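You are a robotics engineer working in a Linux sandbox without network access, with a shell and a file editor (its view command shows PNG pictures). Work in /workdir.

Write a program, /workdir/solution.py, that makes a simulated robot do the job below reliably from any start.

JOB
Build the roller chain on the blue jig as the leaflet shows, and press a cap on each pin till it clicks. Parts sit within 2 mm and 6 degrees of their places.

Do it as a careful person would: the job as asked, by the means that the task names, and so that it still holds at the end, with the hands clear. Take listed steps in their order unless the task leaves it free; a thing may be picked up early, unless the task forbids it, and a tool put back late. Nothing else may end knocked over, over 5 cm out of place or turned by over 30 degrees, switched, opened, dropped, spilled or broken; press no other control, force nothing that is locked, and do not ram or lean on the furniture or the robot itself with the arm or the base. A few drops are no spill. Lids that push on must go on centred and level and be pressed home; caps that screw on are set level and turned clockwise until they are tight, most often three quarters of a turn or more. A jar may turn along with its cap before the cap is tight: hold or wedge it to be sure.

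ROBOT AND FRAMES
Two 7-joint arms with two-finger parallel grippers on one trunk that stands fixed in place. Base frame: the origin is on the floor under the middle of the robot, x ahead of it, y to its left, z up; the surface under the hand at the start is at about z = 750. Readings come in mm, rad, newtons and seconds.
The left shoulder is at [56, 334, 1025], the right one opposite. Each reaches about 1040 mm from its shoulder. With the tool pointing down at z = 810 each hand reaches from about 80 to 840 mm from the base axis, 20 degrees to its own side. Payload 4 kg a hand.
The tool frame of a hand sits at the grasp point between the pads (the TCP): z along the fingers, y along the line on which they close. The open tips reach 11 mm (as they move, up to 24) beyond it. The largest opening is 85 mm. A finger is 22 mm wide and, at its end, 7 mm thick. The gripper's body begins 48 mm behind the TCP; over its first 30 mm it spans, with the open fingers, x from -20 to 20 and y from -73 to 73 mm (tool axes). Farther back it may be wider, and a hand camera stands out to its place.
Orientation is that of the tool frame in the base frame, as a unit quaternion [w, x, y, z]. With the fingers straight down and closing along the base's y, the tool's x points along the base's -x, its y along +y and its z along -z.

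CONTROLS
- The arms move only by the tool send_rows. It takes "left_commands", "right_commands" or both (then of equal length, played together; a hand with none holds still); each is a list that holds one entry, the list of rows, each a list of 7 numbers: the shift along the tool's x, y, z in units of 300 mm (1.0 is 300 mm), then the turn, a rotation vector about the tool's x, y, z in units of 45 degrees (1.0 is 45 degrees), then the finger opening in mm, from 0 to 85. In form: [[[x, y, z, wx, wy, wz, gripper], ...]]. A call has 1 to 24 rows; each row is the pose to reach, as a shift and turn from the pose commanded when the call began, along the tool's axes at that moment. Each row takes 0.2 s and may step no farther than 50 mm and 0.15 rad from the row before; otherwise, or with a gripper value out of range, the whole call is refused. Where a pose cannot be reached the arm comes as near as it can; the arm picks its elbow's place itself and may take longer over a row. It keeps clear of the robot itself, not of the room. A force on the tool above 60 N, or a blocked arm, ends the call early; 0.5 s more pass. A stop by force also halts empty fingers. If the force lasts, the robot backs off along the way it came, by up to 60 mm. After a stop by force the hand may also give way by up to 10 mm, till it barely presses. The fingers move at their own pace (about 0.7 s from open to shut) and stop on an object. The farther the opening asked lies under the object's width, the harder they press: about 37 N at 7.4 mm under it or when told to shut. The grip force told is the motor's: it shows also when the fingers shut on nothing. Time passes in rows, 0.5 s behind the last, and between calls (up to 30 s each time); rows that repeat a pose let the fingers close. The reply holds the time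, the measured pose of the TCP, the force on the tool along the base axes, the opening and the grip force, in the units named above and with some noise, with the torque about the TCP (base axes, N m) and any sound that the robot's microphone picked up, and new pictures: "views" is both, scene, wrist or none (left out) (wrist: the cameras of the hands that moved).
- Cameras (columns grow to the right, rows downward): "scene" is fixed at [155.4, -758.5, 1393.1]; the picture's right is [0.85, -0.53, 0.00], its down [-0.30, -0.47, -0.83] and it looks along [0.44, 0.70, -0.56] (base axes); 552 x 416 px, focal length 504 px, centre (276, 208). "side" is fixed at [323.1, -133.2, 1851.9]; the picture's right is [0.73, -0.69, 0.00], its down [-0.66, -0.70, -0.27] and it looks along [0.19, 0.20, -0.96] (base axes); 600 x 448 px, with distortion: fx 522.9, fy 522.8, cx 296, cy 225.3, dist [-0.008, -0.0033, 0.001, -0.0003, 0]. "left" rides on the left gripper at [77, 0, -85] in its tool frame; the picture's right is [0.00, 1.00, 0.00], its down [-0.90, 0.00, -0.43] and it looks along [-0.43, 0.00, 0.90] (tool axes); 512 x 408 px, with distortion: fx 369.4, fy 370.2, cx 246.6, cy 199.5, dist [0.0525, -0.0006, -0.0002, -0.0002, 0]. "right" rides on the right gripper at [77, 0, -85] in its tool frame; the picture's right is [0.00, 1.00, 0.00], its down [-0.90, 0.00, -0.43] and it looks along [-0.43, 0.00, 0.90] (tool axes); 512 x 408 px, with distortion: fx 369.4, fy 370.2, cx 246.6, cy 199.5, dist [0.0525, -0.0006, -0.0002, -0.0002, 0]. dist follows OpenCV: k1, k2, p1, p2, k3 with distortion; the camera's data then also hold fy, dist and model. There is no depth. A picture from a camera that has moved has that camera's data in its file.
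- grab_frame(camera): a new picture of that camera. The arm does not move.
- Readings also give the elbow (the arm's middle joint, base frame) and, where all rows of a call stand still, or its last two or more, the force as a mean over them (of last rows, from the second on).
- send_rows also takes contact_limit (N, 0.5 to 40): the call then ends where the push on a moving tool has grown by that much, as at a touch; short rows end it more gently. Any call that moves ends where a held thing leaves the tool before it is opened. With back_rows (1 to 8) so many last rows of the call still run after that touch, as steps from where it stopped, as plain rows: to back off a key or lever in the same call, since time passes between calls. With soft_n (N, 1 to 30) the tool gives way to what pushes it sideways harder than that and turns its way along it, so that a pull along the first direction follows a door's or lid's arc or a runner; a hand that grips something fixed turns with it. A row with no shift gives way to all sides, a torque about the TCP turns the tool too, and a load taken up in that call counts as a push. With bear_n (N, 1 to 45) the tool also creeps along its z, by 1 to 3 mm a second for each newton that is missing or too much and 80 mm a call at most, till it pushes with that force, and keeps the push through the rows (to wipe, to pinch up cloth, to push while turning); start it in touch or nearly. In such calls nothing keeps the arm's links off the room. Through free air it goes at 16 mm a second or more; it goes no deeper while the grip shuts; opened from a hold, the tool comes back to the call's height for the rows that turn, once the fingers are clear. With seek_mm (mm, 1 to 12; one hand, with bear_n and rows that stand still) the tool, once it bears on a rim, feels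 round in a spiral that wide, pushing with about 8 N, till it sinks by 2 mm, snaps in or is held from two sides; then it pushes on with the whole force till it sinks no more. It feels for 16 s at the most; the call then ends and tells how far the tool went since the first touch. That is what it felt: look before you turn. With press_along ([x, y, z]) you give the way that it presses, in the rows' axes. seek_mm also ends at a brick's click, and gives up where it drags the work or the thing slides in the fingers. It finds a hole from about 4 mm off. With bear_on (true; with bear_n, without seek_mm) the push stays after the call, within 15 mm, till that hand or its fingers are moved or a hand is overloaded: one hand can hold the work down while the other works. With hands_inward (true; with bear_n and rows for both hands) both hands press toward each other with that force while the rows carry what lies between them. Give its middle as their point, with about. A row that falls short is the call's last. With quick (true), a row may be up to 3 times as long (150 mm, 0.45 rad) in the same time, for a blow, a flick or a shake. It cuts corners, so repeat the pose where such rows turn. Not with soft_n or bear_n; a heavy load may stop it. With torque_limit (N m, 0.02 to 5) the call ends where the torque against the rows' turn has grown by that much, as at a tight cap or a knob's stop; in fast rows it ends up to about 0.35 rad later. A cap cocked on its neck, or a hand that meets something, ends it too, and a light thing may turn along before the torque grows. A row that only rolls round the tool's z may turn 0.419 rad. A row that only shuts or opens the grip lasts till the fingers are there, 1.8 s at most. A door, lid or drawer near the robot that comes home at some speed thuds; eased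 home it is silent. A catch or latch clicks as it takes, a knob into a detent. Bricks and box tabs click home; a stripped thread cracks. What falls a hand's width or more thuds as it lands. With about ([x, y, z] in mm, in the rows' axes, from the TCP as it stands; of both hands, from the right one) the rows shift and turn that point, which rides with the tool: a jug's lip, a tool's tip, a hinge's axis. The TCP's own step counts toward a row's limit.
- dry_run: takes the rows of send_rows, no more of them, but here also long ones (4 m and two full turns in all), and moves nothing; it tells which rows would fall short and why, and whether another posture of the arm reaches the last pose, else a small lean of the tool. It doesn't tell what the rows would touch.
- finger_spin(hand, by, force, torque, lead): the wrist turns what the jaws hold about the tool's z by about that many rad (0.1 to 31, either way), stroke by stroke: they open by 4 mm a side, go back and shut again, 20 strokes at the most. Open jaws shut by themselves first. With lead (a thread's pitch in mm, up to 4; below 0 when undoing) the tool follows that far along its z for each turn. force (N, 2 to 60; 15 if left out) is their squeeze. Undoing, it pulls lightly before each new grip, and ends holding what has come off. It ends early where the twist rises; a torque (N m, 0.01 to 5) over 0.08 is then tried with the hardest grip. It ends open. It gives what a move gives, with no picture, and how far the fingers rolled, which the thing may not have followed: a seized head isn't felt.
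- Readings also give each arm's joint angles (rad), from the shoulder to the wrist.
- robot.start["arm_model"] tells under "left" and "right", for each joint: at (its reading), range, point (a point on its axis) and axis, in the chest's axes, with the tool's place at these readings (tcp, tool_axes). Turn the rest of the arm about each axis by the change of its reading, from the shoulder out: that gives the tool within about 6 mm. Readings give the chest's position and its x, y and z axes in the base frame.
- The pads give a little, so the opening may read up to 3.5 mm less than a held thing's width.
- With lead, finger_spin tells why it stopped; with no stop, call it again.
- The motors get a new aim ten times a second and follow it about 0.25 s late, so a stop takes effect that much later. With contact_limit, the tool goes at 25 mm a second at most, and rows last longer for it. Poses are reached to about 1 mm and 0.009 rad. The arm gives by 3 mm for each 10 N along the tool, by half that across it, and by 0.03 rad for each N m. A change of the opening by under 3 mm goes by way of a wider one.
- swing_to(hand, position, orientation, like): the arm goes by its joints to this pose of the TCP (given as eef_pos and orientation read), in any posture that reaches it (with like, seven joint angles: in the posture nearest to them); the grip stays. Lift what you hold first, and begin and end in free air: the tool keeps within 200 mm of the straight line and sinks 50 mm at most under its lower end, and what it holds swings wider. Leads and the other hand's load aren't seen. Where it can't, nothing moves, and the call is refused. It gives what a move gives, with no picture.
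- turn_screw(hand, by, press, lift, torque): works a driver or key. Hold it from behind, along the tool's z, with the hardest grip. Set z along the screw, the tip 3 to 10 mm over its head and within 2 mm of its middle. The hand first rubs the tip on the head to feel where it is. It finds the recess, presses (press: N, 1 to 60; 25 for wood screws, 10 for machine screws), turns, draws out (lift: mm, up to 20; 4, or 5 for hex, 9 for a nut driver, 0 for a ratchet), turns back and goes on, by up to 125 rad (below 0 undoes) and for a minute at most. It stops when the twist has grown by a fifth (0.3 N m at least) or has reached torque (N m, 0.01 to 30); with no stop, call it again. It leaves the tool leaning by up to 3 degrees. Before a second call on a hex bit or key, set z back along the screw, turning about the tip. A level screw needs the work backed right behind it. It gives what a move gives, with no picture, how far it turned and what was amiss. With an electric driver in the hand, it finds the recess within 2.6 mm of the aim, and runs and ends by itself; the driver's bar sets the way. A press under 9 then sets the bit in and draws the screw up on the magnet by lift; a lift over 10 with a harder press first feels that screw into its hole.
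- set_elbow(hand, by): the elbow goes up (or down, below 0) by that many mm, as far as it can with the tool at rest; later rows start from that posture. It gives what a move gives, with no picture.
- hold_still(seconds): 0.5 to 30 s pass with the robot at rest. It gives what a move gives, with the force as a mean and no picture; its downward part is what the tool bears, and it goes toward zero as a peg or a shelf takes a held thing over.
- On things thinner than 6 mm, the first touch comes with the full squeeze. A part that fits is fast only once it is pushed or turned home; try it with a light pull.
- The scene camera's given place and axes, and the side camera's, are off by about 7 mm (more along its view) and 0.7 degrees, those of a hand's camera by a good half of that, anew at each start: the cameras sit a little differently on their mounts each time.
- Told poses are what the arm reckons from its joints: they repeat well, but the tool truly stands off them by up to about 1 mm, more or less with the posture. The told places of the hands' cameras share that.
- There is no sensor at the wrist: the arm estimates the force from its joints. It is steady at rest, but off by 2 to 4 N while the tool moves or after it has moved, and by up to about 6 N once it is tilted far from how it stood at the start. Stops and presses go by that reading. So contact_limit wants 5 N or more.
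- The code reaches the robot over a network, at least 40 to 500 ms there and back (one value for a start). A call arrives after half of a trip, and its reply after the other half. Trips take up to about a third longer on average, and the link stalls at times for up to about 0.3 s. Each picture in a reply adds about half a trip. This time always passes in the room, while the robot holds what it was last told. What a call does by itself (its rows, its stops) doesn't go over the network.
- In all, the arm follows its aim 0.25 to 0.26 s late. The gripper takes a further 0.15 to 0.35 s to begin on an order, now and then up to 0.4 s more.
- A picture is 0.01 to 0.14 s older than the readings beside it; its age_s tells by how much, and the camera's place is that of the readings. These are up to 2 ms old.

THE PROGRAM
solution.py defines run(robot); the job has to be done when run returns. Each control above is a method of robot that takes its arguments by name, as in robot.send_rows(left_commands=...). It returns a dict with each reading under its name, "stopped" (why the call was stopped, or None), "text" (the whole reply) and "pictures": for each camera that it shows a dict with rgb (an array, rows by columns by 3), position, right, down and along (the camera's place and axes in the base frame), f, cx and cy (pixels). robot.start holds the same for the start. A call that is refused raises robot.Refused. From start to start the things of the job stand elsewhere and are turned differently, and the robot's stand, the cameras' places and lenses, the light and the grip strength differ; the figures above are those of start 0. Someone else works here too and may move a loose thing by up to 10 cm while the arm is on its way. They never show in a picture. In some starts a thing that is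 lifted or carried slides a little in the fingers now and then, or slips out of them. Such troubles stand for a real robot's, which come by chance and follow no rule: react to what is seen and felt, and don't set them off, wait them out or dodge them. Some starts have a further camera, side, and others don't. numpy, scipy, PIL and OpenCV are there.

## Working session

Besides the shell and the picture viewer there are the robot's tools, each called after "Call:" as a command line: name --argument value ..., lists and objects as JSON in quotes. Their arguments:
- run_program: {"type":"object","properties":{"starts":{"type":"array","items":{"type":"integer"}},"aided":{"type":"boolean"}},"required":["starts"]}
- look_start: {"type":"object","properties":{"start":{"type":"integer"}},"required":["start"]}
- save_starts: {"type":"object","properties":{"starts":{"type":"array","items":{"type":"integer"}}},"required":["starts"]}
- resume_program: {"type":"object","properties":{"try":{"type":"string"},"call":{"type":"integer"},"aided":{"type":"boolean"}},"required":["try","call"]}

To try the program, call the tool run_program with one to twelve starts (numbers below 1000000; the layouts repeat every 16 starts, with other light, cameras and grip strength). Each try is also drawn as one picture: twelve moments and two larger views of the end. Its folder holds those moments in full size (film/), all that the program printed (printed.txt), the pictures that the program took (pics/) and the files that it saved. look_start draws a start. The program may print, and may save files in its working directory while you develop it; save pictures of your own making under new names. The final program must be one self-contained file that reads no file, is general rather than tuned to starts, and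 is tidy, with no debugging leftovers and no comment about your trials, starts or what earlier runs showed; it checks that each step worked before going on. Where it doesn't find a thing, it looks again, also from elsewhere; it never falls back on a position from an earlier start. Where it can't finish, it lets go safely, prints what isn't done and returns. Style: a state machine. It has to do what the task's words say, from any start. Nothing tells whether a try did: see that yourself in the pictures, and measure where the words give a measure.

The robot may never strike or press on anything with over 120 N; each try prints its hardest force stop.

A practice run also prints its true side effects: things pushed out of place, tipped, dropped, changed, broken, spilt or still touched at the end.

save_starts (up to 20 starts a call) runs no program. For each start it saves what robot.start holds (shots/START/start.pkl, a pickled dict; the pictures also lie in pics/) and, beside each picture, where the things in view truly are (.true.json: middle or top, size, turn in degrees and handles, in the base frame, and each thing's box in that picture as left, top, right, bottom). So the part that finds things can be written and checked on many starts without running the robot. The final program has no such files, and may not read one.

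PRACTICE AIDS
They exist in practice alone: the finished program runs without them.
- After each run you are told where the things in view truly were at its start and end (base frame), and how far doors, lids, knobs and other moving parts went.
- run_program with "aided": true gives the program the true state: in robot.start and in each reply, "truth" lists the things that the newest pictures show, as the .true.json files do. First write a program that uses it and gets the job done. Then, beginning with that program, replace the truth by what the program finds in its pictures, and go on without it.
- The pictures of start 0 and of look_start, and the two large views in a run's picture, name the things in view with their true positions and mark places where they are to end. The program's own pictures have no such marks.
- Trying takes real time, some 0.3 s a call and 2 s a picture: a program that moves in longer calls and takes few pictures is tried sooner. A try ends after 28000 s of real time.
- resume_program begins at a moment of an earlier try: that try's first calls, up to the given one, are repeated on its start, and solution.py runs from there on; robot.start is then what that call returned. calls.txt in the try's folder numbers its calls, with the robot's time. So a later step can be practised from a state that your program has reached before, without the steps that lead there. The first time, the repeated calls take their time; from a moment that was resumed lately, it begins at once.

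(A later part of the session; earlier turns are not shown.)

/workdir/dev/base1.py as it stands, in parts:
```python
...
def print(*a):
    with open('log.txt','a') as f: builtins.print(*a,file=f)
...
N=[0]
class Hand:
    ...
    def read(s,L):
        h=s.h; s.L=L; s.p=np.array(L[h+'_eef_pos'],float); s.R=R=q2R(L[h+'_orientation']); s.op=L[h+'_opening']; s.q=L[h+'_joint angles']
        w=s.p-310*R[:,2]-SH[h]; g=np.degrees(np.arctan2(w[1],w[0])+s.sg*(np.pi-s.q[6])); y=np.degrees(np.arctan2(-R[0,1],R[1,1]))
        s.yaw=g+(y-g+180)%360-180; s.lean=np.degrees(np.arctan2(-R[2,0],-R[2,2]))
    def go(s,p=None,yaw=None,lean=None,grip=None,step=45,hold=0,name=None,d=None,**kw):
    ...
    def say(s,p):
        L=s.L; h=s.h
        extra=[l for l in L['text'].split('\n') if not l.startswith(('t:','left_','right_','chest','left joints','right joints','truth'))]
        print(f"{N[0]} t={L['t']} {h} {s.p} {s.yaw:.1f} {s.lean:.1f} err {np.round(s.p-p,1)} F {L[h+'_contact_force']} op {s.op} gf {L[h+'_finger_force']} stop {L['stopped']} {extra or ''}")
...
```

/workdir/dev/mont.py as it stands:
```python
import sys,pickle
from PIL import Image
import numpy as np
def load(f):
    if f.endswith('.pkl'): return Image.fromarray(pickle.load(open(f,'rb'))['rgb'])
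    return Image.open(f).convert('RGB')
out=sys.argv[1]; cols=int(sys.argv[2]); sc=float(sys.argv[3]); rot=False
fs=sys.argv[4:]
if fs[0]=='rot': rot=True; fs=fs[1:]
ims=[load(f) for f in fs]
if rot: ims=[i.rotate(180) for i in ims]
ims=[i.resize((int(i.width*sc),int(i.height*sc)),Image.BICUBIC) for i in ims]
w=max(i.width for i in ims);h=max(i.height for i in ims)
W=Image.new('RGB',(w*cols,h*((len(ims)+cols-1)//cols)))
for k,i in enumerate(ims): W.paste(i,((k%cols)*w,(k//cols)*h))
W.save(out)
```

View /workdir/pics/a.png

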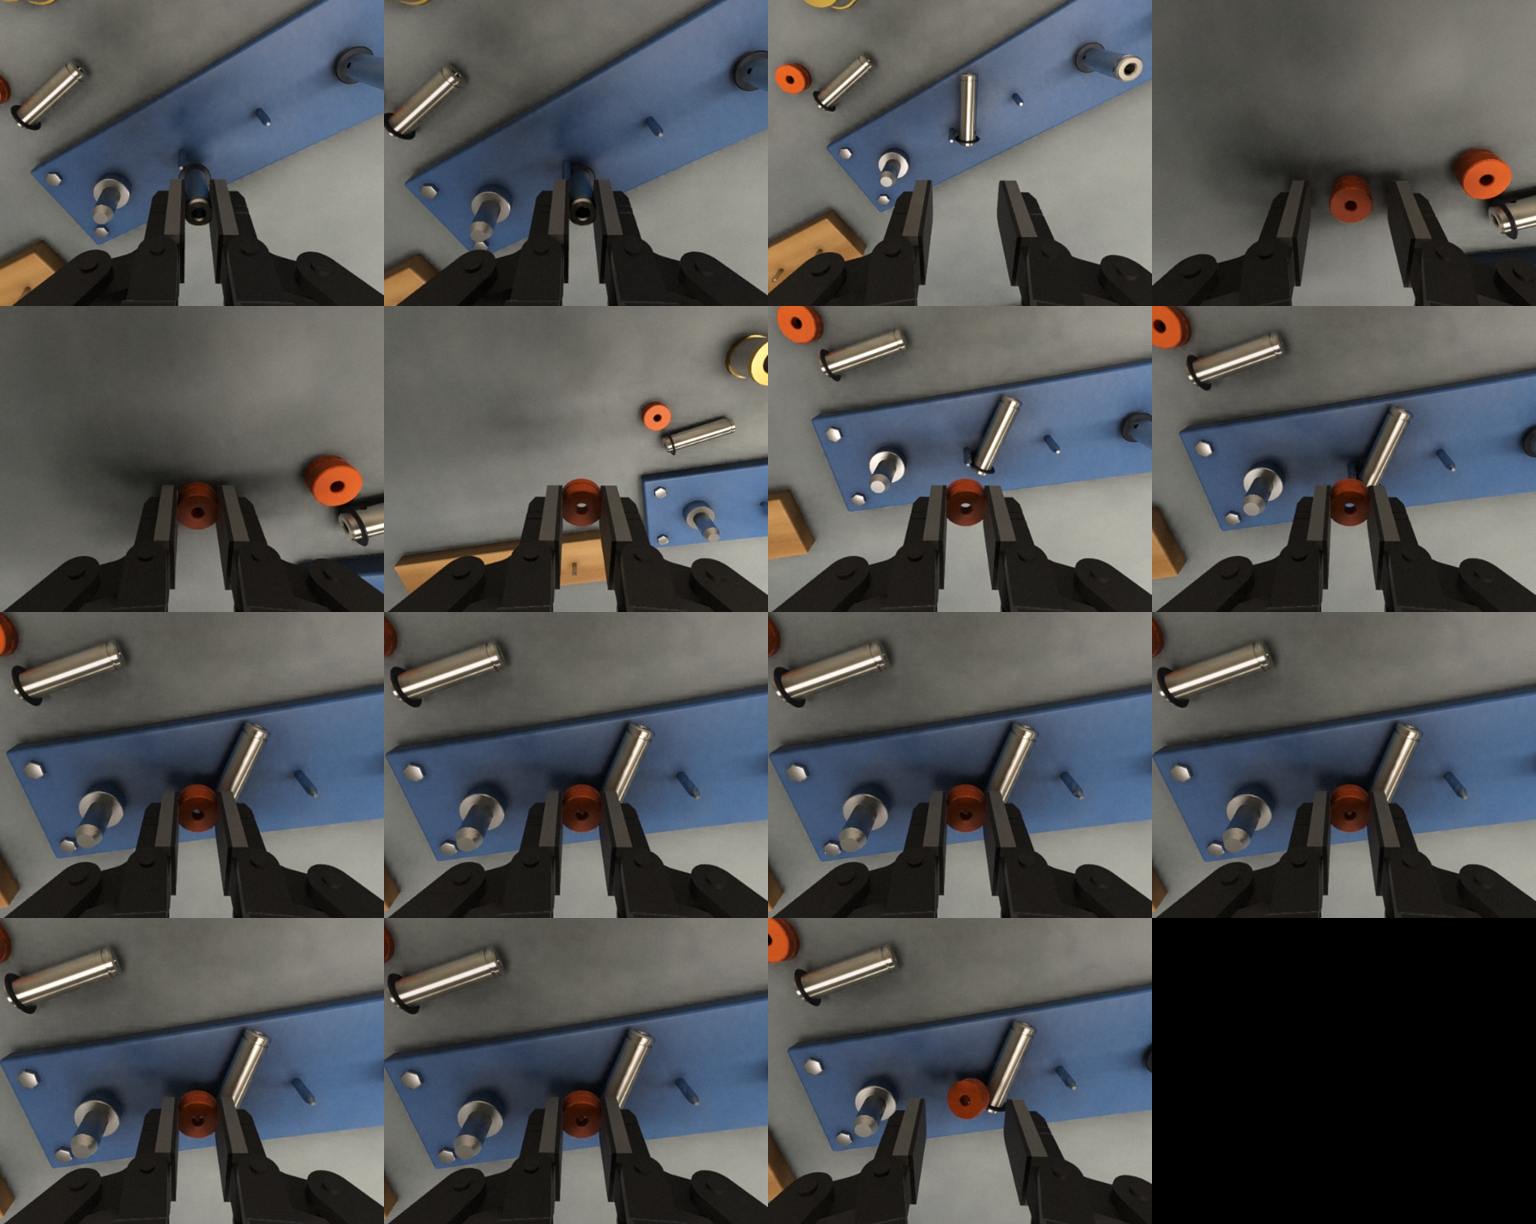

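```bash
cd /workdir/dev && cat > e2.py <<'E'
def still(H,t=1):
    H.read(H.r.hold_still(seconds=t)); N[0]+=1; H.say(H.p)
def run(robot):
    L,R=Hand(robot,'left'),Hand(robot,'right')
    c=np.array([638.9,86.2])
    L.go([544,379,792],180,0,step=15); L.go(grip=0,name='shut'); L.go(d=[0,0,70],name='lift')
    L.go([*c,850],150,0); 
    for o in((2,0),(0,-2.5),(-2,1.5),(1,1)):
        L.go([*(c+o),835],150,0);L.go([*(c+o),829],150,0,name='hover'); L.go(d=[0,0,-12],step=4,contact_limit=6)
        L.go(hold=1,bear_n=6,seek_mm=3,name='seek'); print('SEEK',o,L.p[:2]-c,L.p[2])
        if o==(1,1): break
        L.go(d=[0,0,30]); still(L)
    L.go(d=[0,0,-20],step=4,contact_limit=7,name='in')
    L.go(grip=30); L.go(d=[0,0,60],name='left'); still(L)
    L.go([720,218,870],170,0,36); L.go([720,218,775],170,0,step=15,name='capdown'); L.go(grip=0,name='capshut'); L.go(d=[0,0,90],name='caplift')
    L.go([*c,860],170,0); L.go([*c,842],170,0,name='caphover'); L.go(d=[0,0,-20],step=4,contact_limit=7,name='captouch')
    for f in(10,15,20,25,30,40):
        r=L.go(hold=6,bear_n=f,name='press')
        if 'click' in r['text']: break
    L.go(grip=36); L.go(d=[0,0,40],name='capleft'); still(L)
E
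cat base1.py e2.py > ../solution.py
```

```text
(no output)
```

Call:
resume_program --try "008_start0" --call 30 --aided true

```text
start 0: the program ran to its end; ended at 177 s after 46 calls; force stops 0; side effects: none; picture: runs/010_start0/film.png
truly, at the start (base frame, mm): chain pin middle [544.0, 379.0, 774.0], turned -107.0 degrees; outer plate middle [637.0, -195.0, 770.0], turned 10.0 degrees; chain pin middle [797.0, 142.0, 774.0], turned 79.0 degrees; outer plate middle [647.0, -248.0, 770.0], turned 10.0 degrees; chain pin middle [717.0, 266.0, 774.0], turned 118.0 degrees; outer plate middle [657.0, -301.0, 770.0], turned 10.0 degrees; chain pin middle [774.0, 9.0, 774.0], turned -17.0 degrees; outer plate middle [666.0, -354.0, 770.0], turned 10.0 degrees; roller link middle [425.0, 152.0, 765.0], turned 74.0 degrees; roller link middle [749.0, 76.0, 765.0], turned -99.0 degrees; roller link middle [736.0, -174.0, 765.0], turned 78.0 degrees; retaining cap middle [720.0, 218.0, 755.0], turned 159.0 degrees; retaining cap middle [724.0, 162.0, 755.0], turned -104.0 degrees; retaining cap middle [593.0, -445.0, 755.0], turned 119.0 degrees; retaining cap middle [529.0, -300.0, 755.0], turned -139.0 degrees; pin stand middle [600.0, 310.0, 763.0], turned -90.0 degrees
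truly, at the end (base frame, mm): chain pin middle [640.0, 85.0, 786.0], turned -132.0 degrees; outer plate middle [637.0, -195.0, 770.0], turned 10.0 degrees; chain pin middle [640.0, -15.0, 786.0], turned 49.0 degrees; outer plate middle [647.0, -248.0, 770.0], turned 10.0 degrees; chain pin middle [705.0, 133.0, 757.0], turned 10.0 degrees; outer plate middle [657.0, -301.0, 770.0], turned 10.0 degrees; chain pin middle [640.0, -65.0, 786.0], turned -42.0 degrees; outer plate middle [666.0, -354.0, 770.0], turned 10.0 degrees; roller link middle [425.0, 152.0, 765.0], turned 74.0 degrees; roller link middle [749.0, 76.0, 765.0], turned -99.0 degrees; roller link middle [736.0, -174.0, 765.0], turned 78.0 degrees; retaining cap middle [640.0, 85.0, 811.0], turned 168.0 degrees; retaining cap middle [724.0, 162.0, 755.0], turned -104.0 degrees; retaining cap middle [593.0, -445.0, 755.0], turned 119.0 degrees; retaining cap middle [529.0, -300.0, 755.0], turned -139.0 degrees; pin stand middle [600.0, 310.0, 763.0], turned -90.0 degrees
```

```bash
cd /workdir/runs/010_start0 && sed -E 's/ left / /;s/stop None//;s/cam \[[^]]*\]//;s/stop stopped in row ([0-9]+) \(left hand\): the force on the tool changed.*/CONTACT/' log.txt | cut -c1-300; python3 ../../dev/mont.py ../../pics/a.png 4 0.75 *shut.pkl *hover.pkl *touch.pkl *press.pkl *left.pkl
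```

```text
1 t=68.2 [543.8 379.1 791.7] 179.9 0.1 err [-0.2  0.1 -0.3] F [0.9, 0.2, -0.3] op 34.9 gf 0.1  
2 t=69.9 [543.7 379.1 792.3] 180.0 0.3 err [-0.1  0.   0.6] F [0.7, -0.5, -1.5] op 12.1 gf 37.4  
   pic shut  [('chain p', [544.0, 379.0, 774.0], -107.0, 0)]
3 t=71.3 [542.8 379.1 862. ] 180.0 0.3 err [-0.9  0.  -0.3] F [0.7, 0.6, -3.0] op 12.1 gf 36.2  
   pic lift  [('chain p', [543.0, 379.0, 844.0], -107.0, 0)]
4 t=74.5 [639.7  87.3 850.9] 150.1 -0.1 err [0.8 1.1 0.9] F [-0.2, -0.8, -2.1] op 12.1 gf 36.5  
5 t=76.5 [640.6  85.4 834.8] 150.1 0.0 err [-0.3 -0.8 -0.2] F [1.1, -1.4, -0.1] op 12.1 gf 36.7  
6 t=77.6 [641.5  85.8 828.3] 150.0 0.1 err [ 0.6 -0.4 -0.7] F [0.0, -0.4, -0.1] op 12.1 gf 36.2  
   pic hover  [('chain p', [642.0, 86.0, 810.0], -137.0, 0)]
7 t=79.3 [641.7  85.9 824.1] 150.1 0.1 err [0.2 0.1 7.8] F [0.4, 0.0, 0.7] op 12.1 gf 37.3 CONTACT
8 t=85.2 [639.   85.4 804. ] 150.1 -0.4 err [ -2.7  -0.5 -20.1] F [-1.0, 0.8, -0.7] op 12.1 gf 36.7 stop stopped in row 2 (left hand): it sank and bears again, or is held from two sides; the commanded pose is now the measured one ['the left tool went since the first touch: [-3.0, -0.3, -19.9]', 'sto
   pic seek  [('chain p', [640.0, 85.0, 786.0], -137.0, 1)]
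SEEK (2, 0) [ 0.1 -0.8] 804.0
9 t=86.4 [638.2  85.8 833. ] 150.1 -0.3 err [-0.8  0.4 -1. ] F [0.5, -0.2, -2.1] op 12.1 gf 36.8  
10 t=88.2 [638.7  85.6 833.4] 150.1 -0.4 err [0. 0. 0.] F [0.6, -0.8, -1.8] op 12.1 gf 36.2  
11 t=89.3 [639.3  83.8 835.3] 150.0 0.1 err [0.4 0.1 0.3] F [0.0, -0.5, -2.3] op 12.1 gf 36.2  
12 t=90.3 [638.7  83.6 828.7] 150.1 0.2 err [-0.2 -0.1 -0.3] F [0.2, -1.0, -1.9] op 12.1 gf 36.6  
   pic hover  [('chain p', [639.0, 83.0, 811.0], -137.0, 1)]
13 t=92.1 [638.8  83.3 823.8] 150.1 0.2 err [ 0.1 -0.3  7.1] F [-0.9, -0.3, -0.5] op 12.1 gf 36.9 CONTACT
14 t=98.8 [639.6  86.1 804.1] 150.0 -0.5 err [  0.8   2.8 -19.7] F [-1.5, -1.3, -1.3] op 12.1 gf 37.2 stop stopped in row 2 (left hand): it sank and bears again, or is held from two sides; the commanded pose is now the measured one ['the left tool went since the first touch: [0.4, 3.2, -19.9]', 'sto
   pic seek  [('chain p', [640.0, 86.0, 786.0], -138.0, 2)]
SEEK (0, -2.5) [ 0.7 -0.1] 804.1
15 t=100.1 [639.4  86.9 833.9] 150.0 -0.5 err [-0.2  0.8 -0.2] F [-0.1, 1.0, -0.5] op 12.1 gf 36.8  
16 t=101.9 [639.7  86.4 834.3] 150.0 -0.5 err [0. 0. 0.] F [-0.3, 0.7, 0.3] op 12.1 gf 37.0  
17 t=102.9 [636.9  87.8 835.3] 150.0 -0.1 err [0.  0.1 0.3] F [0.7, -0.1, -0.5] op 12.1 gf 37.2  
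18 t=104.1 [636.5  87.6 828.7] 150.0 0.1 err [-0.4 -0.1 -0.3] F [-0.3, -0.1, -0.3] op 12.1 gf 36.4  
   pic hover  [('chain p', [637.0, 87.0, 811.0], -138.0, 1)]
19 t=105.9 [637.3  87.3 823.8] 150.0 -0.0 err [ 0.8 -0.3  7.1] F [-0.1, 0.5, -1.5] op 12.1 gf 36.2 CONTACT
20 t=111.2 [639.2  85.8 804. ] 149.9 -0.3 err [  1.9  -1.5 -19.8] F [-0.3, 0.2, -2.0] op 12.1 gf 36.8 stop stopped in row 2 (left hand): it sank and bears again, or is held from two sides; the commanded pose is now the measured one ['the left tool went since the first touch: [2.2, -1.3, -19.8]', 'st
   pic seek  [('chain p', [640.0, 86.0, 786.0], -138.0, 1)]
SEEK (-2, 1.5) [ 0.3 -0.4] 804.0
21 t=112.5 [639.6  85.8 833.4] 149.9 -0.5 err [ 0.4  0.  -0.6] F [-0.8, 1.3, -1.3] op 12.1 gf 36.9  
22 t=114.3 [639.6  85.8 833.4] 149.9 -0.6 err [0. 0. 0.] F [-0.7, 1.1, -1.1] op 12.1 gf 37.2  
23 t=115.3 [639.6  87.2 835.5] 149.9 -0.1 err [-0.3  0.   0.5] F [-0.7, 0.7, -1.8] op 12.1 gf 36.5  
24 t=116.4 [639.5  87.1 828.3] 149.9 -0.0 err [-0.4 -0.1 -0.7] F [-0.3, 0.3, -0.7] op 12.1 gf 37.0  
   pic hover  [('chain p', [640.0, 87.0, 810.0], -138.0, 1)]
25 t=118.1 [639.2  85.6 817.3] 150.2 0.1 err [-0.3 -1.5  1. ] F [-0.4, -1.7, -0.5] op 12.1 gf 37.0  
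26 t=137.3 [639.7  85.  803.8] 149.0 0.2 err [  0.5  -0.6 -13.5] F [-4.1, 2.8, 4.7] op 12.1 gf 36.8  ['the left tool went since the first touch: [0.3, -0.8, -0.1]']
   pic seek  [('chain p', [640.0, 85.0, 786.0], -139.0, 0)]
SEEK (1, 1) [ 0.8 -1.2] 803.8
27 t=139.0 [639.8  84.5 803.3] 150.1 0.1 err [ 0.1 -0.5 19.5] F [-1.9, 1.5, -2.1] op 12.1 gf 36.9 CONTACT
   pic in  [('chain p', [640.0, 85.0, 786.0], -139.0, 1)]
28 t=140.8 [640.   83.3 803.2] 150.1 -0.2 err [ 0.2 -1.2 -0.1] F [-0.3, 0.6, -2.5] op 29.6 gf 0.0  
29 t=142.1 [640.5  83.3 863.7] 150.1 -0.3 err [0.5 0.  0.5] F [-0.2, 1.1, -1.8] op 29.9 gf 0.0  
   pic  [('chain p', [640.0, 85.0, 786.0], -139.0, 0)]
30 t=144.1 [640.8  83.1 863.6] 150.1 -0.3 err [0. 0. 0.] F [0.1, 0.6, -1.0] op 29.6 gf 0.0  
31 t=145.7 [719.3 217.6 868.9] 169.8 0.4 err [-0.7 -0.4 -1.1] F [1.6, -0.6, -0.4] op 35.5 gf 0.1  
32 t=147.9 [721.  218.7 775.6] 170.4 -0.2 err [1.  0.7 0.6] F [1.6, 0.2, -0.1] op 35.5 gf 0.1  
   pic capdown  [('retaini', [720.0, 218.0, 755.0], 159.0, 0)]
33 t=149.7 [720.8 218.6 775.5] 170.4 -0.2 err [-0.2 -0.1 -0.1] F [0.9, 0.0, -0.5] op 18.9 gf 36.8  
   pic capshut  [('retaini', [720.0, 219.0, 756.0], 158.0, 1)]
34 t=151.1 [720.2 218.7 865.3] 170.4 -0.2 err [-0.6  0.1 -0.2] F [0.7, 0.7, -1.2] op 18.9 gf 36.9  
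   pic caplift  [('retaini', [720.0, 219.0, 846.0], 158.0, 1)]
35 t=153.1 [638.5  86.4 860.6] 169.8 -0.1 err [-0.4  0.2  0.6] F [0.1, -0.7, 0.0] op 18.9 gf 36.7  
36 t=154.2 [639.   86.  841.3] 169.8 0.2 err [ 0.1 -0.2 -0.7] F [1.4, -0.7, -0.5] op 18.9 gf 36.6  
   pic caphover  [('chain p', [640.0, 85.0, 786.0], -139.0, 0), ('retaini', [639.0, 87.0, 822.0], 157.0, 1)]
37 t=156.3 [640.1  85.4 830.5] 169.8 -0.3 err [ 1.1 -0.6  9.2] F [2.5, -0.5, 0.6] op 18.9 gf 36.8 CONTACT
   pic captouch  [('chain p', [640.0, 86.0, 786.0], -139.0, 1), ('retaini', [640.0, 86.0, 811.0], 157.0, 1)]
38 t=158.7 [640.6  85.5 830.3] 169.8 0.0 err [ 0.5  0.1 -0.2] F [0.3, 0.6, 9.4] op 18.9 gf 37.3  
   pic press  [('chain p', [640.0, 86.0, 786.0], -139.0, 1), ('retaini', [640.0, 86.0, 811.0], 157.0, 1)]
39 t=161.1 [640.8  85.1 830.2] 169.8 -0.2 err [ 0.2 -0.4 -0.1] F [-0.6, 1.5, 14.6] op 18.9 gf 36.8  
   pic press  [('chain p', [640.0, 85.0, 786.0], -139.0, 1), ('retaini', [640.0, 85.0, 811.0], 157.0, 1)]
40 t=163.6 [641.4  84.9 830. ] 169.8 -0.3 err [ 0.6 -0.2 -0.2] F [-1.5, 1.8, 20.0] op 18.9 gf 36.8  
   pic press  [('chain p', [640.0, 85.0, 786.0], -139.0, 1), ('retaini', [641.0, 85.0, 811.0], 157.0, 1)]
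41 t=165.9 [642.1  84.9 825.1] 169.8 -0.6 err [ 0.7  0.  -4.9] F [-2.3, 0.8, 22.3] op 18.9 gf 37.4  
   pic press  [('chain p', [641.0, 85.0, 786.0], -139.0, 2), ('retaini', [641.0, 85.0, 811.0], 157.0, 2)]
42 t=168.3 [642.9  84.5 807.7] 169.8 -0.6 err [  0.8  -0.4 -17.4] F [-0.4, 0.4, 20.2] op 18.4 gf 36.6  
   pic press  [('chain p', [640.0, 85.0, 786.0], -139.0, 1), ('retaini', [641.0, 85.0, 811.0], 157.0, 1)]
43 t=170.8 [642.4  84.6 790.1] 169.8 -0.5 err [ -0.5   0.1 -17.6] F [-9.2, 3.8, 39.3] op 16.0 gf 35.0  
   pic press  [('chain p', [640.0, 85.0, 786.0], -132.0, 0), ('retaini', [640.0, 85.0, 811.0], 170.0, 0)]
44 t=173.4 [642.4  84.6 790. ] 169.8 -0.5 err [ 0.   0.  -0.1] F [0.6, 1.1, -1.6] op 36.4 gf 0.1  
45 t=174.4 [639.5  86.5 801. ] 169.8 0.2 err [ -2.9   1.9 -29. ] F [-0.4, 1.0, -1.1] op 36.4 gf 0.1  
   pic capleft  [('chain p', [640.0, 85.0, 786.0], -132.0, 0), ('retaini', [640.0, 85.0, 811.0], 168.0, 0)]
46 t=176.4 [639.5  86.5 800.8] 169.8 0.2 err [0. 0. 0.] F [-0.4, 0.8, -0.7] op 36.0 gf 0.0  
```

View /workdir/pics/a.png

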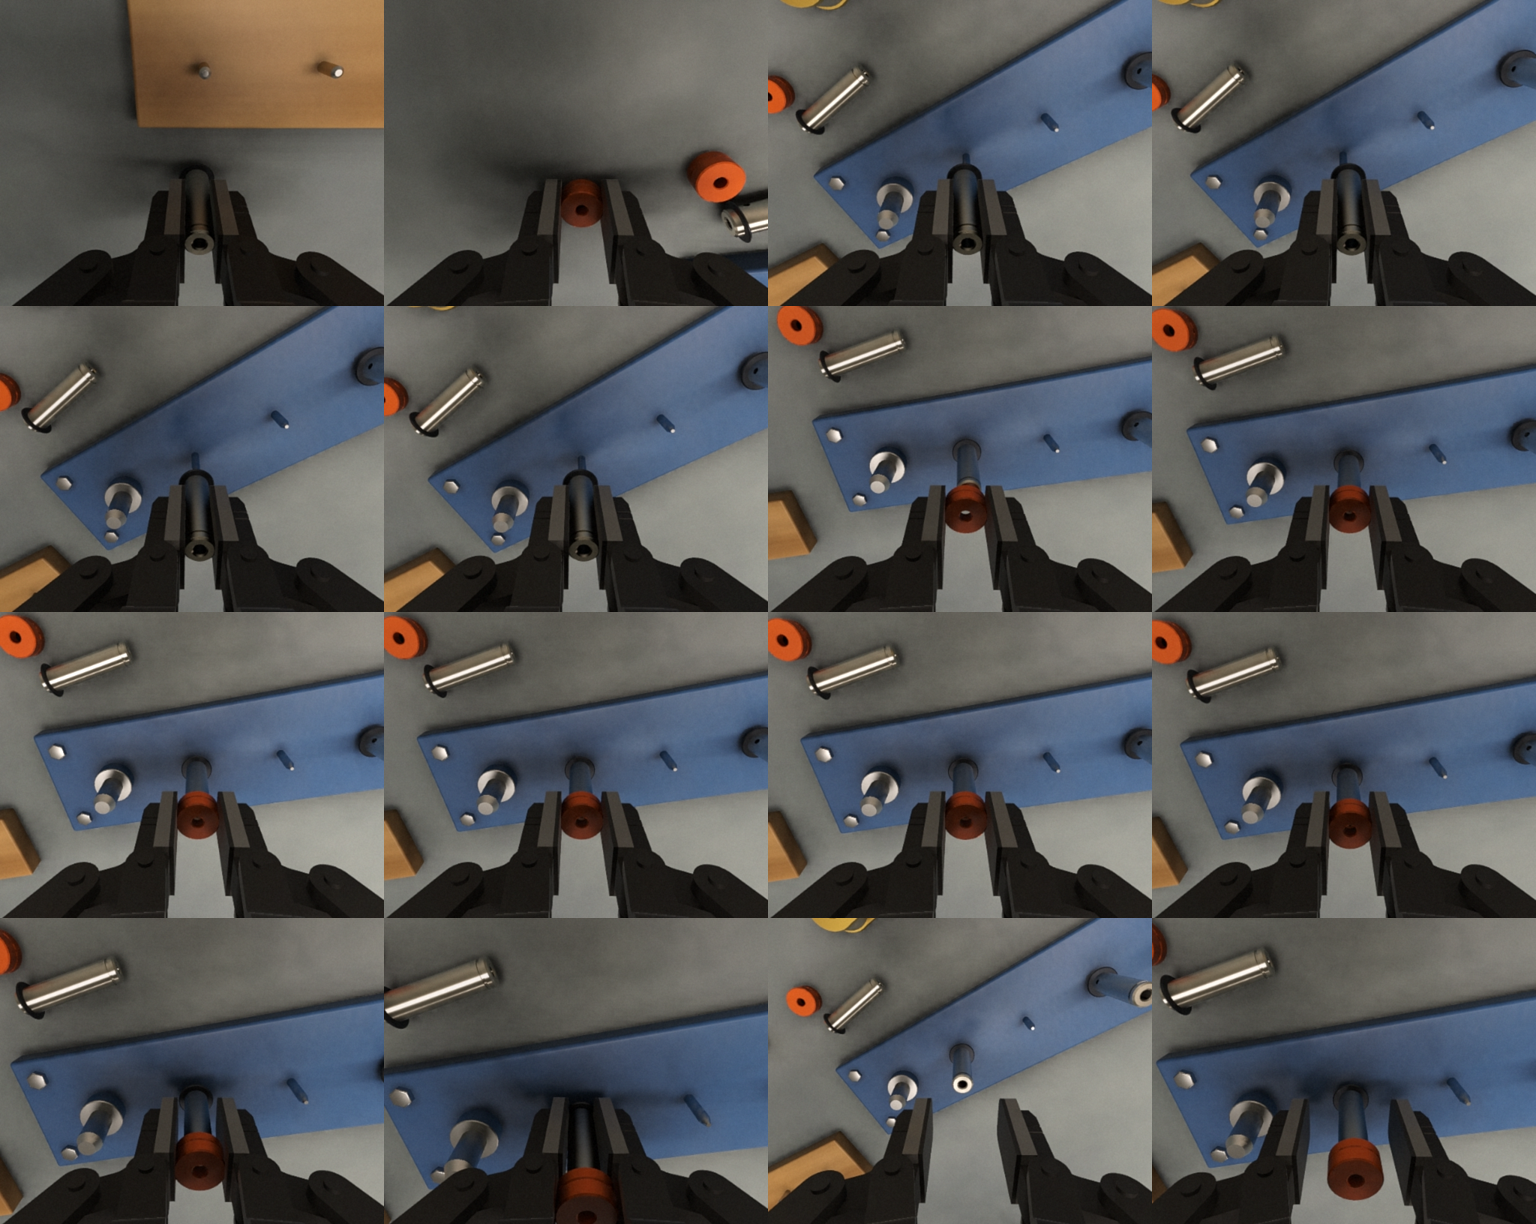

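```bash
cd /workdir/dev && tail -n 12 ../runs/010_start0/calls.txt && cat > e2.py <<'E'
def still(H,t=1):
    H.read(H.r.hold_still(seconds=t)); N[0]+=1; H.say(H.p)
def run(robot):
    L,R=Hand(robot,'left'),Hand(robot,'right')
    L.go(grip=36); L.go(d=[0,0,40],name='capleft'); L.go(grip=0)
    L.go([639.6,85.5,848],170,0,name='over')
    for f in(10,15,20,25,30,35,40):
        r=L.go(d=[0,0,-30],step=3,contact_limit=f,name='press'); L.go(d=[0,0,847-L.p[2]])
        if 'click' in r['text']: break
    L.go(d=[0,0,20],grip=36); L.go([639.6,85.5,831],170,0); L.go(grip=0); L.go(d=[0,0,12],name='pull'); L.go(d=[0,0,-12],contact_limit=6); L.go(grip=36); L.go(d=[0,0,40])
E
cat base1.py e2.py > ../solution.py
```

```text
65 153.1 s send_rows
66 154.2 s send_rows
67 156.3 s send_rows
68 158.7 s send_rows
69 161.1 s send_rows
70 163.6 s send_rows
71 165.9 s send_rows
72 168.3 s send_rows
73 170.8 s send_rows
74 173.4 s send_rows
75 174.4 s send_rows
76 176.4 s hold_still
```

Call:
resume_program --try "010_start0" --call 67 --aided true

```text
start 0: the program ran to its end; ended at 199 s after 25 calls; force stops 1, the hardest at 65 N; side effects: none; picture: runs/011_start0/film.png
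truly, at the start (base frame, mm): chain pin middle [544.0, 379.0, 774.0], turned -107.0 degrees; outer plate middle [637.0, -195.0, 770.0], turned 10.0 degrees; chain pin middle [797.0, 142.0, 774.0], turned 79.0 degrees; outer plate middle [647.0, -248.0, 770.0], turned 10.0 degrees; chain pin middle [717.0, 266.0, 774.0], turned 118.0 degrees; outer plate middle [657.0, -301.0, 770.0], turned 10.0 degrees; chain pin middle [774.0, 9.0, 774.0], turned -17.0 degrees; outer plate middle [666.0, -354.0, 770.0], turned 10.0 degrees; roller link middle [425.0, 152.0, 765.0], turned 74.0 degrees; roller link middle [749.0, 76.0, 765.0], turned -99.0 degrees; roller link middle [736.0, -174.0, 765.0], turned 78.0 degrees; retaining cap middle [720.0, 218.0, 755.0], turned 159.0 degrees; retaining cap middle [724.0, 162.0, 755.0], turned -104.0 degrees; retaining cap middle [593.0, -445.0, 755.0], turned 119.0 degrees; retaining cap middle [529.0, -300.0, 755.0], turned -139.0 degrees; pin stand middle [600.0, 310.0, 763.0], turned -90.0 degrees
truly, at the end (base frame, mm): chain pin middle [640.0, 85.0, 786.0], turned -139.0 degrees; outer plate middle [637.0, -195.0, 770.0], turned 10.0 degrees; chain pin middle [640.0, -15.0, 786.0], turned 49.0 degrees; outer plate middle [647.0, -248.0, 770.0], turned 10.0 degrees; chain pin middle [705.0, 133.0, 757.0], turned 10.0 degrees; outer plate middle [657.0, -301.0, 770.0], turned 10.0 degrees; chain pin middle [640.0, -65.0, 786.0], turned -42.0 degrees; outer plate middle [666.0, -354.0, 770.0], turned 10.0 degrees; roller link middle [425.0, 152.0, 765.0], turned 74.0 degrees; roller link middle [736.0, -174.0, 765.0], turned 78.0 degrees; retaining cap middle [640.0, 85.0, 811.0], turned 158.0 degrees; retaining cap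 middle [724.0, 162.0, 755.0], turned -104.0 degrees; retaining cap middle [593.0, -445.0, 755.0], turned 119.0 degrees; retaining cap middle [529.0, -300.0, 755.0], turned -139.0 degrees; pin stand middle [600.0, 310.0, 763.0], turned -90.0 degrees; vee block middle [400.0, -650.0, 771.0], turned 0.0 degrees
```

```bash
cd /workdir && cat > dev/lg.sh <<'E'
#!/bin/bash
sed -E 's/ (left|right) \[/ [/;s/stop None//;s/cam \[[^]]*\]//;s/stop stopped in row ([0-9]+) \((left|right) hand\): the force on the tool changed[^[]*/CONTACT /;s/"stopped in row [0-9]+ \((left|right) hand\): the force on the tool changed[^"]*"//' $1 | cut -c1-${2:-300}
E
chmod +x dev/lg.sh; dev/lg.sh runs/011_start0/log.txt
```

```text
1 t=157.9 [639.1  86.1 830.3] 169.8 0.1 err [-0.9  0.7 -0.2] F [1.0, -0.2, -0.4] op 36.0 gf 0.2  
2 t=158.9 [639.1  86.4 870.1] 169.8 0.2 err [ 0.   0.3 -0.2] F [-1.1, 0.8, -2.6] op 35.5 gf 0.0  
   pic capleft  [('chain p', [640.0, 85.0, 786.0], -139.0, 0), ('retaini', [640.0, 85.0, 811.0], 157.0, 0)]
3 t=160.7 [639.4  86.1 870.7] 169.8 0.4 err [ 0.3 -0.3  0.6] F [-0.7, 1.2, -2.2] op 0.0 gf 30.1  
4 t=161.8 [638.8  85.9 847.7] 170.2 -0.2 err [-0.8  0.4 -0.3] F [-1.9, 0.8, -0.4] op 0.0 gf 30.0  
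   pic over  [('chain p', [640.0, 85.0, 786.0], -139.0, 0), ('retaini', [640.0, 85.0, 811.0], 157.0, 0)]
5 t=164.1 [639.7  85.4 840.2] 170.2 -0.4 err [ 0.9 -0.5 22.5] F [-0.7, 0.7, 0.2] op 0.0 gf 29.9 CONTACT []
   pic press  [('chain p', [640.0, 85.0, 786.0], -139.0, 0), ('retaini', [640.0, 85.0, 811.0], 157.0, 0)]
6 t=165.4 [639.8  85.5 846.5] 170.2 -0.1 err [ 0.1  0.1 -0.5] F [-0.1, 0.2, -0.4] op 0.0 gf 29.1  
7 t=167.7 [639.5  85.5 840.1] 170.2 0.0 err [-0.3  0.  23.6] F [0.5, 0.4, 0.0] op 0.0 gf 29.3 CONTACT []
   pic press  [('chain p', [640.0, 85.0, 786.0], -139.0, 0), ('retaini', [640.0, 85.0, 811.0], 157.0, 0)]
8 t=169.0 [639.7  85.8 846.3] 170.2 -0.1 err [ 0.2  0.3 -0.7] F [1.9, -1.0, -0.7] op 0.0 gf 30.0  
9 t=171.6 [640.5  85.5 840.1] 170.2 -0.4 err [ 0.8 -0.3 23.8] F [0.1, -0.4, 0.0] op 0.0 gf 27.1 CONTACT []
   pic press  [('chain p', [640.0, 85.0, 786.0], -139.0, 0), ('retaini', [640.0, 85.0, 811.0], 157.0, 0)]
10 t=172.8 [639.1  86.2 845.9] 170.2 -0.4 err [-1.4  0.7 -1.1] F [0.7, -0.4, -0.9] op 0.0 gf 29.6  
11 t=175.7 [641.   85.5 840. ] 170.2 -0.4 err [ 1.9 -0.7 24.1] F [0.5, 0.0, 0.2] op 0.0 gf 27.3 CONTACT []
   pic press  [('chain p', [640.0, 85.0, 786.0], -139.0, 0), ('retaini', [640.0, 85.0, 811.0], 157.0, 0)]
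12 t=176.8 [639.2  86.6 846.2] 170.2 -0.4 err [-1.8  1.1 -0.8] F [0.4, -0.3, -2.3] op 0.0 gf 29.9  
13 t=179.9 [640.5  85.6 840.1] 170.2 -0.4 err [ 1.3 -1.  23.9] F [0.0, -0.9, 1.8] op 0.0 gf 26.8 CONTACT []
   pic press  [('chain p', [640.0, 85.0, 786.0], -139.0, 1), ('retaini', [640.0, 85.0, 811.0], 157.0, 1)]
14 t=181.2 [639.   86.6 845.9] 170.2 -0.4 err [-1.5  1.  -1.1] F [0.0, 0.3, -2.1] op 0.0 gf 29.8  
15 t=184.0 [641.1  85.4 840.2] 170.2 -0.9 err [ 2.1 -1.2 24.3] F [-6.8, 5.2, 31.1] op 0.0 gf 26.8  
   pic press  [('chain p', [641.0, 85.0, 786.0], -139.0, 2), ('retaini', [641.0, 84.0, 811.0], 157.0, 2)]
16 t=185.2 [641.2  85.5 840.2] 170.2 -0.8 err [ 0.1  0.1 -6.8] F [-4.2, 3.6, 22.3] op 0.0 gf 26.9  
17 t=188.1 [644.1  85.1 840.3] 170.2 -1.2 err [ 2.9 -0.4 30.1] F [-1.9, 1.6, 3.2] op 0.0 gf 26.9 stop stopped in row 10 (left hand): the force on the tool passed its limit at 65 N (the readings are from after the stop); the commanded pose is now the measured one ['stops so far: 1, the hardest at 65 
   pic press  [('chain p', [640.0, 85.0, 786.0], -139.0, 1), ('retaini', [641.0, 85.0, 811.0], 157.0, 1)]
18 t=189.3 [643.8  84.9 845.5] 170.2 -1.2 err [-0.3 -0.2 -1.5] F [-0.1, 1.1, -1.2] op 0.0 gf 29.4  ['stops so far: 1, the hardest at 65 N']
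19 t=190.8 [643.5  85.4 865.7] 170.2 -1.2 err [-0.3  0.5  0.2] F [0.7, 0.0, -0.2] op 36.0 gf 0.0  ['stops so far: 1, the hardest at 65 N']
20 t=192.1 [639.6  84.6 829.8] 170.2 -0.1 err [ 0.  -0.9 -1.2] F [-0.2, -0.2, -0.6] op 36.0 gf 0.0  ['stops so far: 1, the hardest at 65 N']
21 t=193.7 [639.8  84.5 830.9] 170.2 -0.2 err [ 0.2 -0.1  1.1] F [-0.6, -0.1, 0.2] op 18.9 gf 37.1  ['stops so far: 1, the hardest at 65 N']
22 t=194.8 [639.6  84.6 843.2] 170.2 -0.2 err [-0.2  0.1  0.3] F [-0.4, -1.1, -1.7] op 18.9 gf 37.2  ['stops so far: 1, the hardest at 65 N']
   pic pull  [('chain p', [640.0, 85.0, 798.0], -139.0, 1), ('retaini', [640.0, 85.0, 823.0], 157.0, 1)]
23 t=196.2 [640.   84.6 831.1] 170.2 -0.2 err [ 0.4  0.  -0.1] F [-0.2, 0.3, -0.5] op 18.9 gf 36.5  ['stops so far: 1, the hardest at 65 N']
24 t=197.7 [640.   84.5 831.1] 170.2 -0.2 err [ 0.  -0.1  0. ] F [-0.2, 0.3, -0.6] op 35.5 gf 0.1  ['stops so far: 1, the hardest at 65 N']
25 t=198.9 [640.   84.8 871.7] 170.2 -0.3 err [0.  0.3 0.6] F [1.3, 0.0, 0.0] op 35.5 gf 0.0  ['stops so far: 1, the hardest at 65 N']
```

```bash
cd /workdir && grep -n -i -E "click|sound|thud|heard" runs/00[89]_*/log.txt runs/01*/log.txt | cut -c1-60,250-900
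```

```text
runs/010_start0/log.txt:57:37 t=156.3 left [640.1  85.4 830.n the row's line, as far along as the tool got ['heard: snap', "stopped in row 5 (left hand): the force on the tool changed by as much as was asked; the commanded pose now lies on the row's line, as far along as the tool got"]
```

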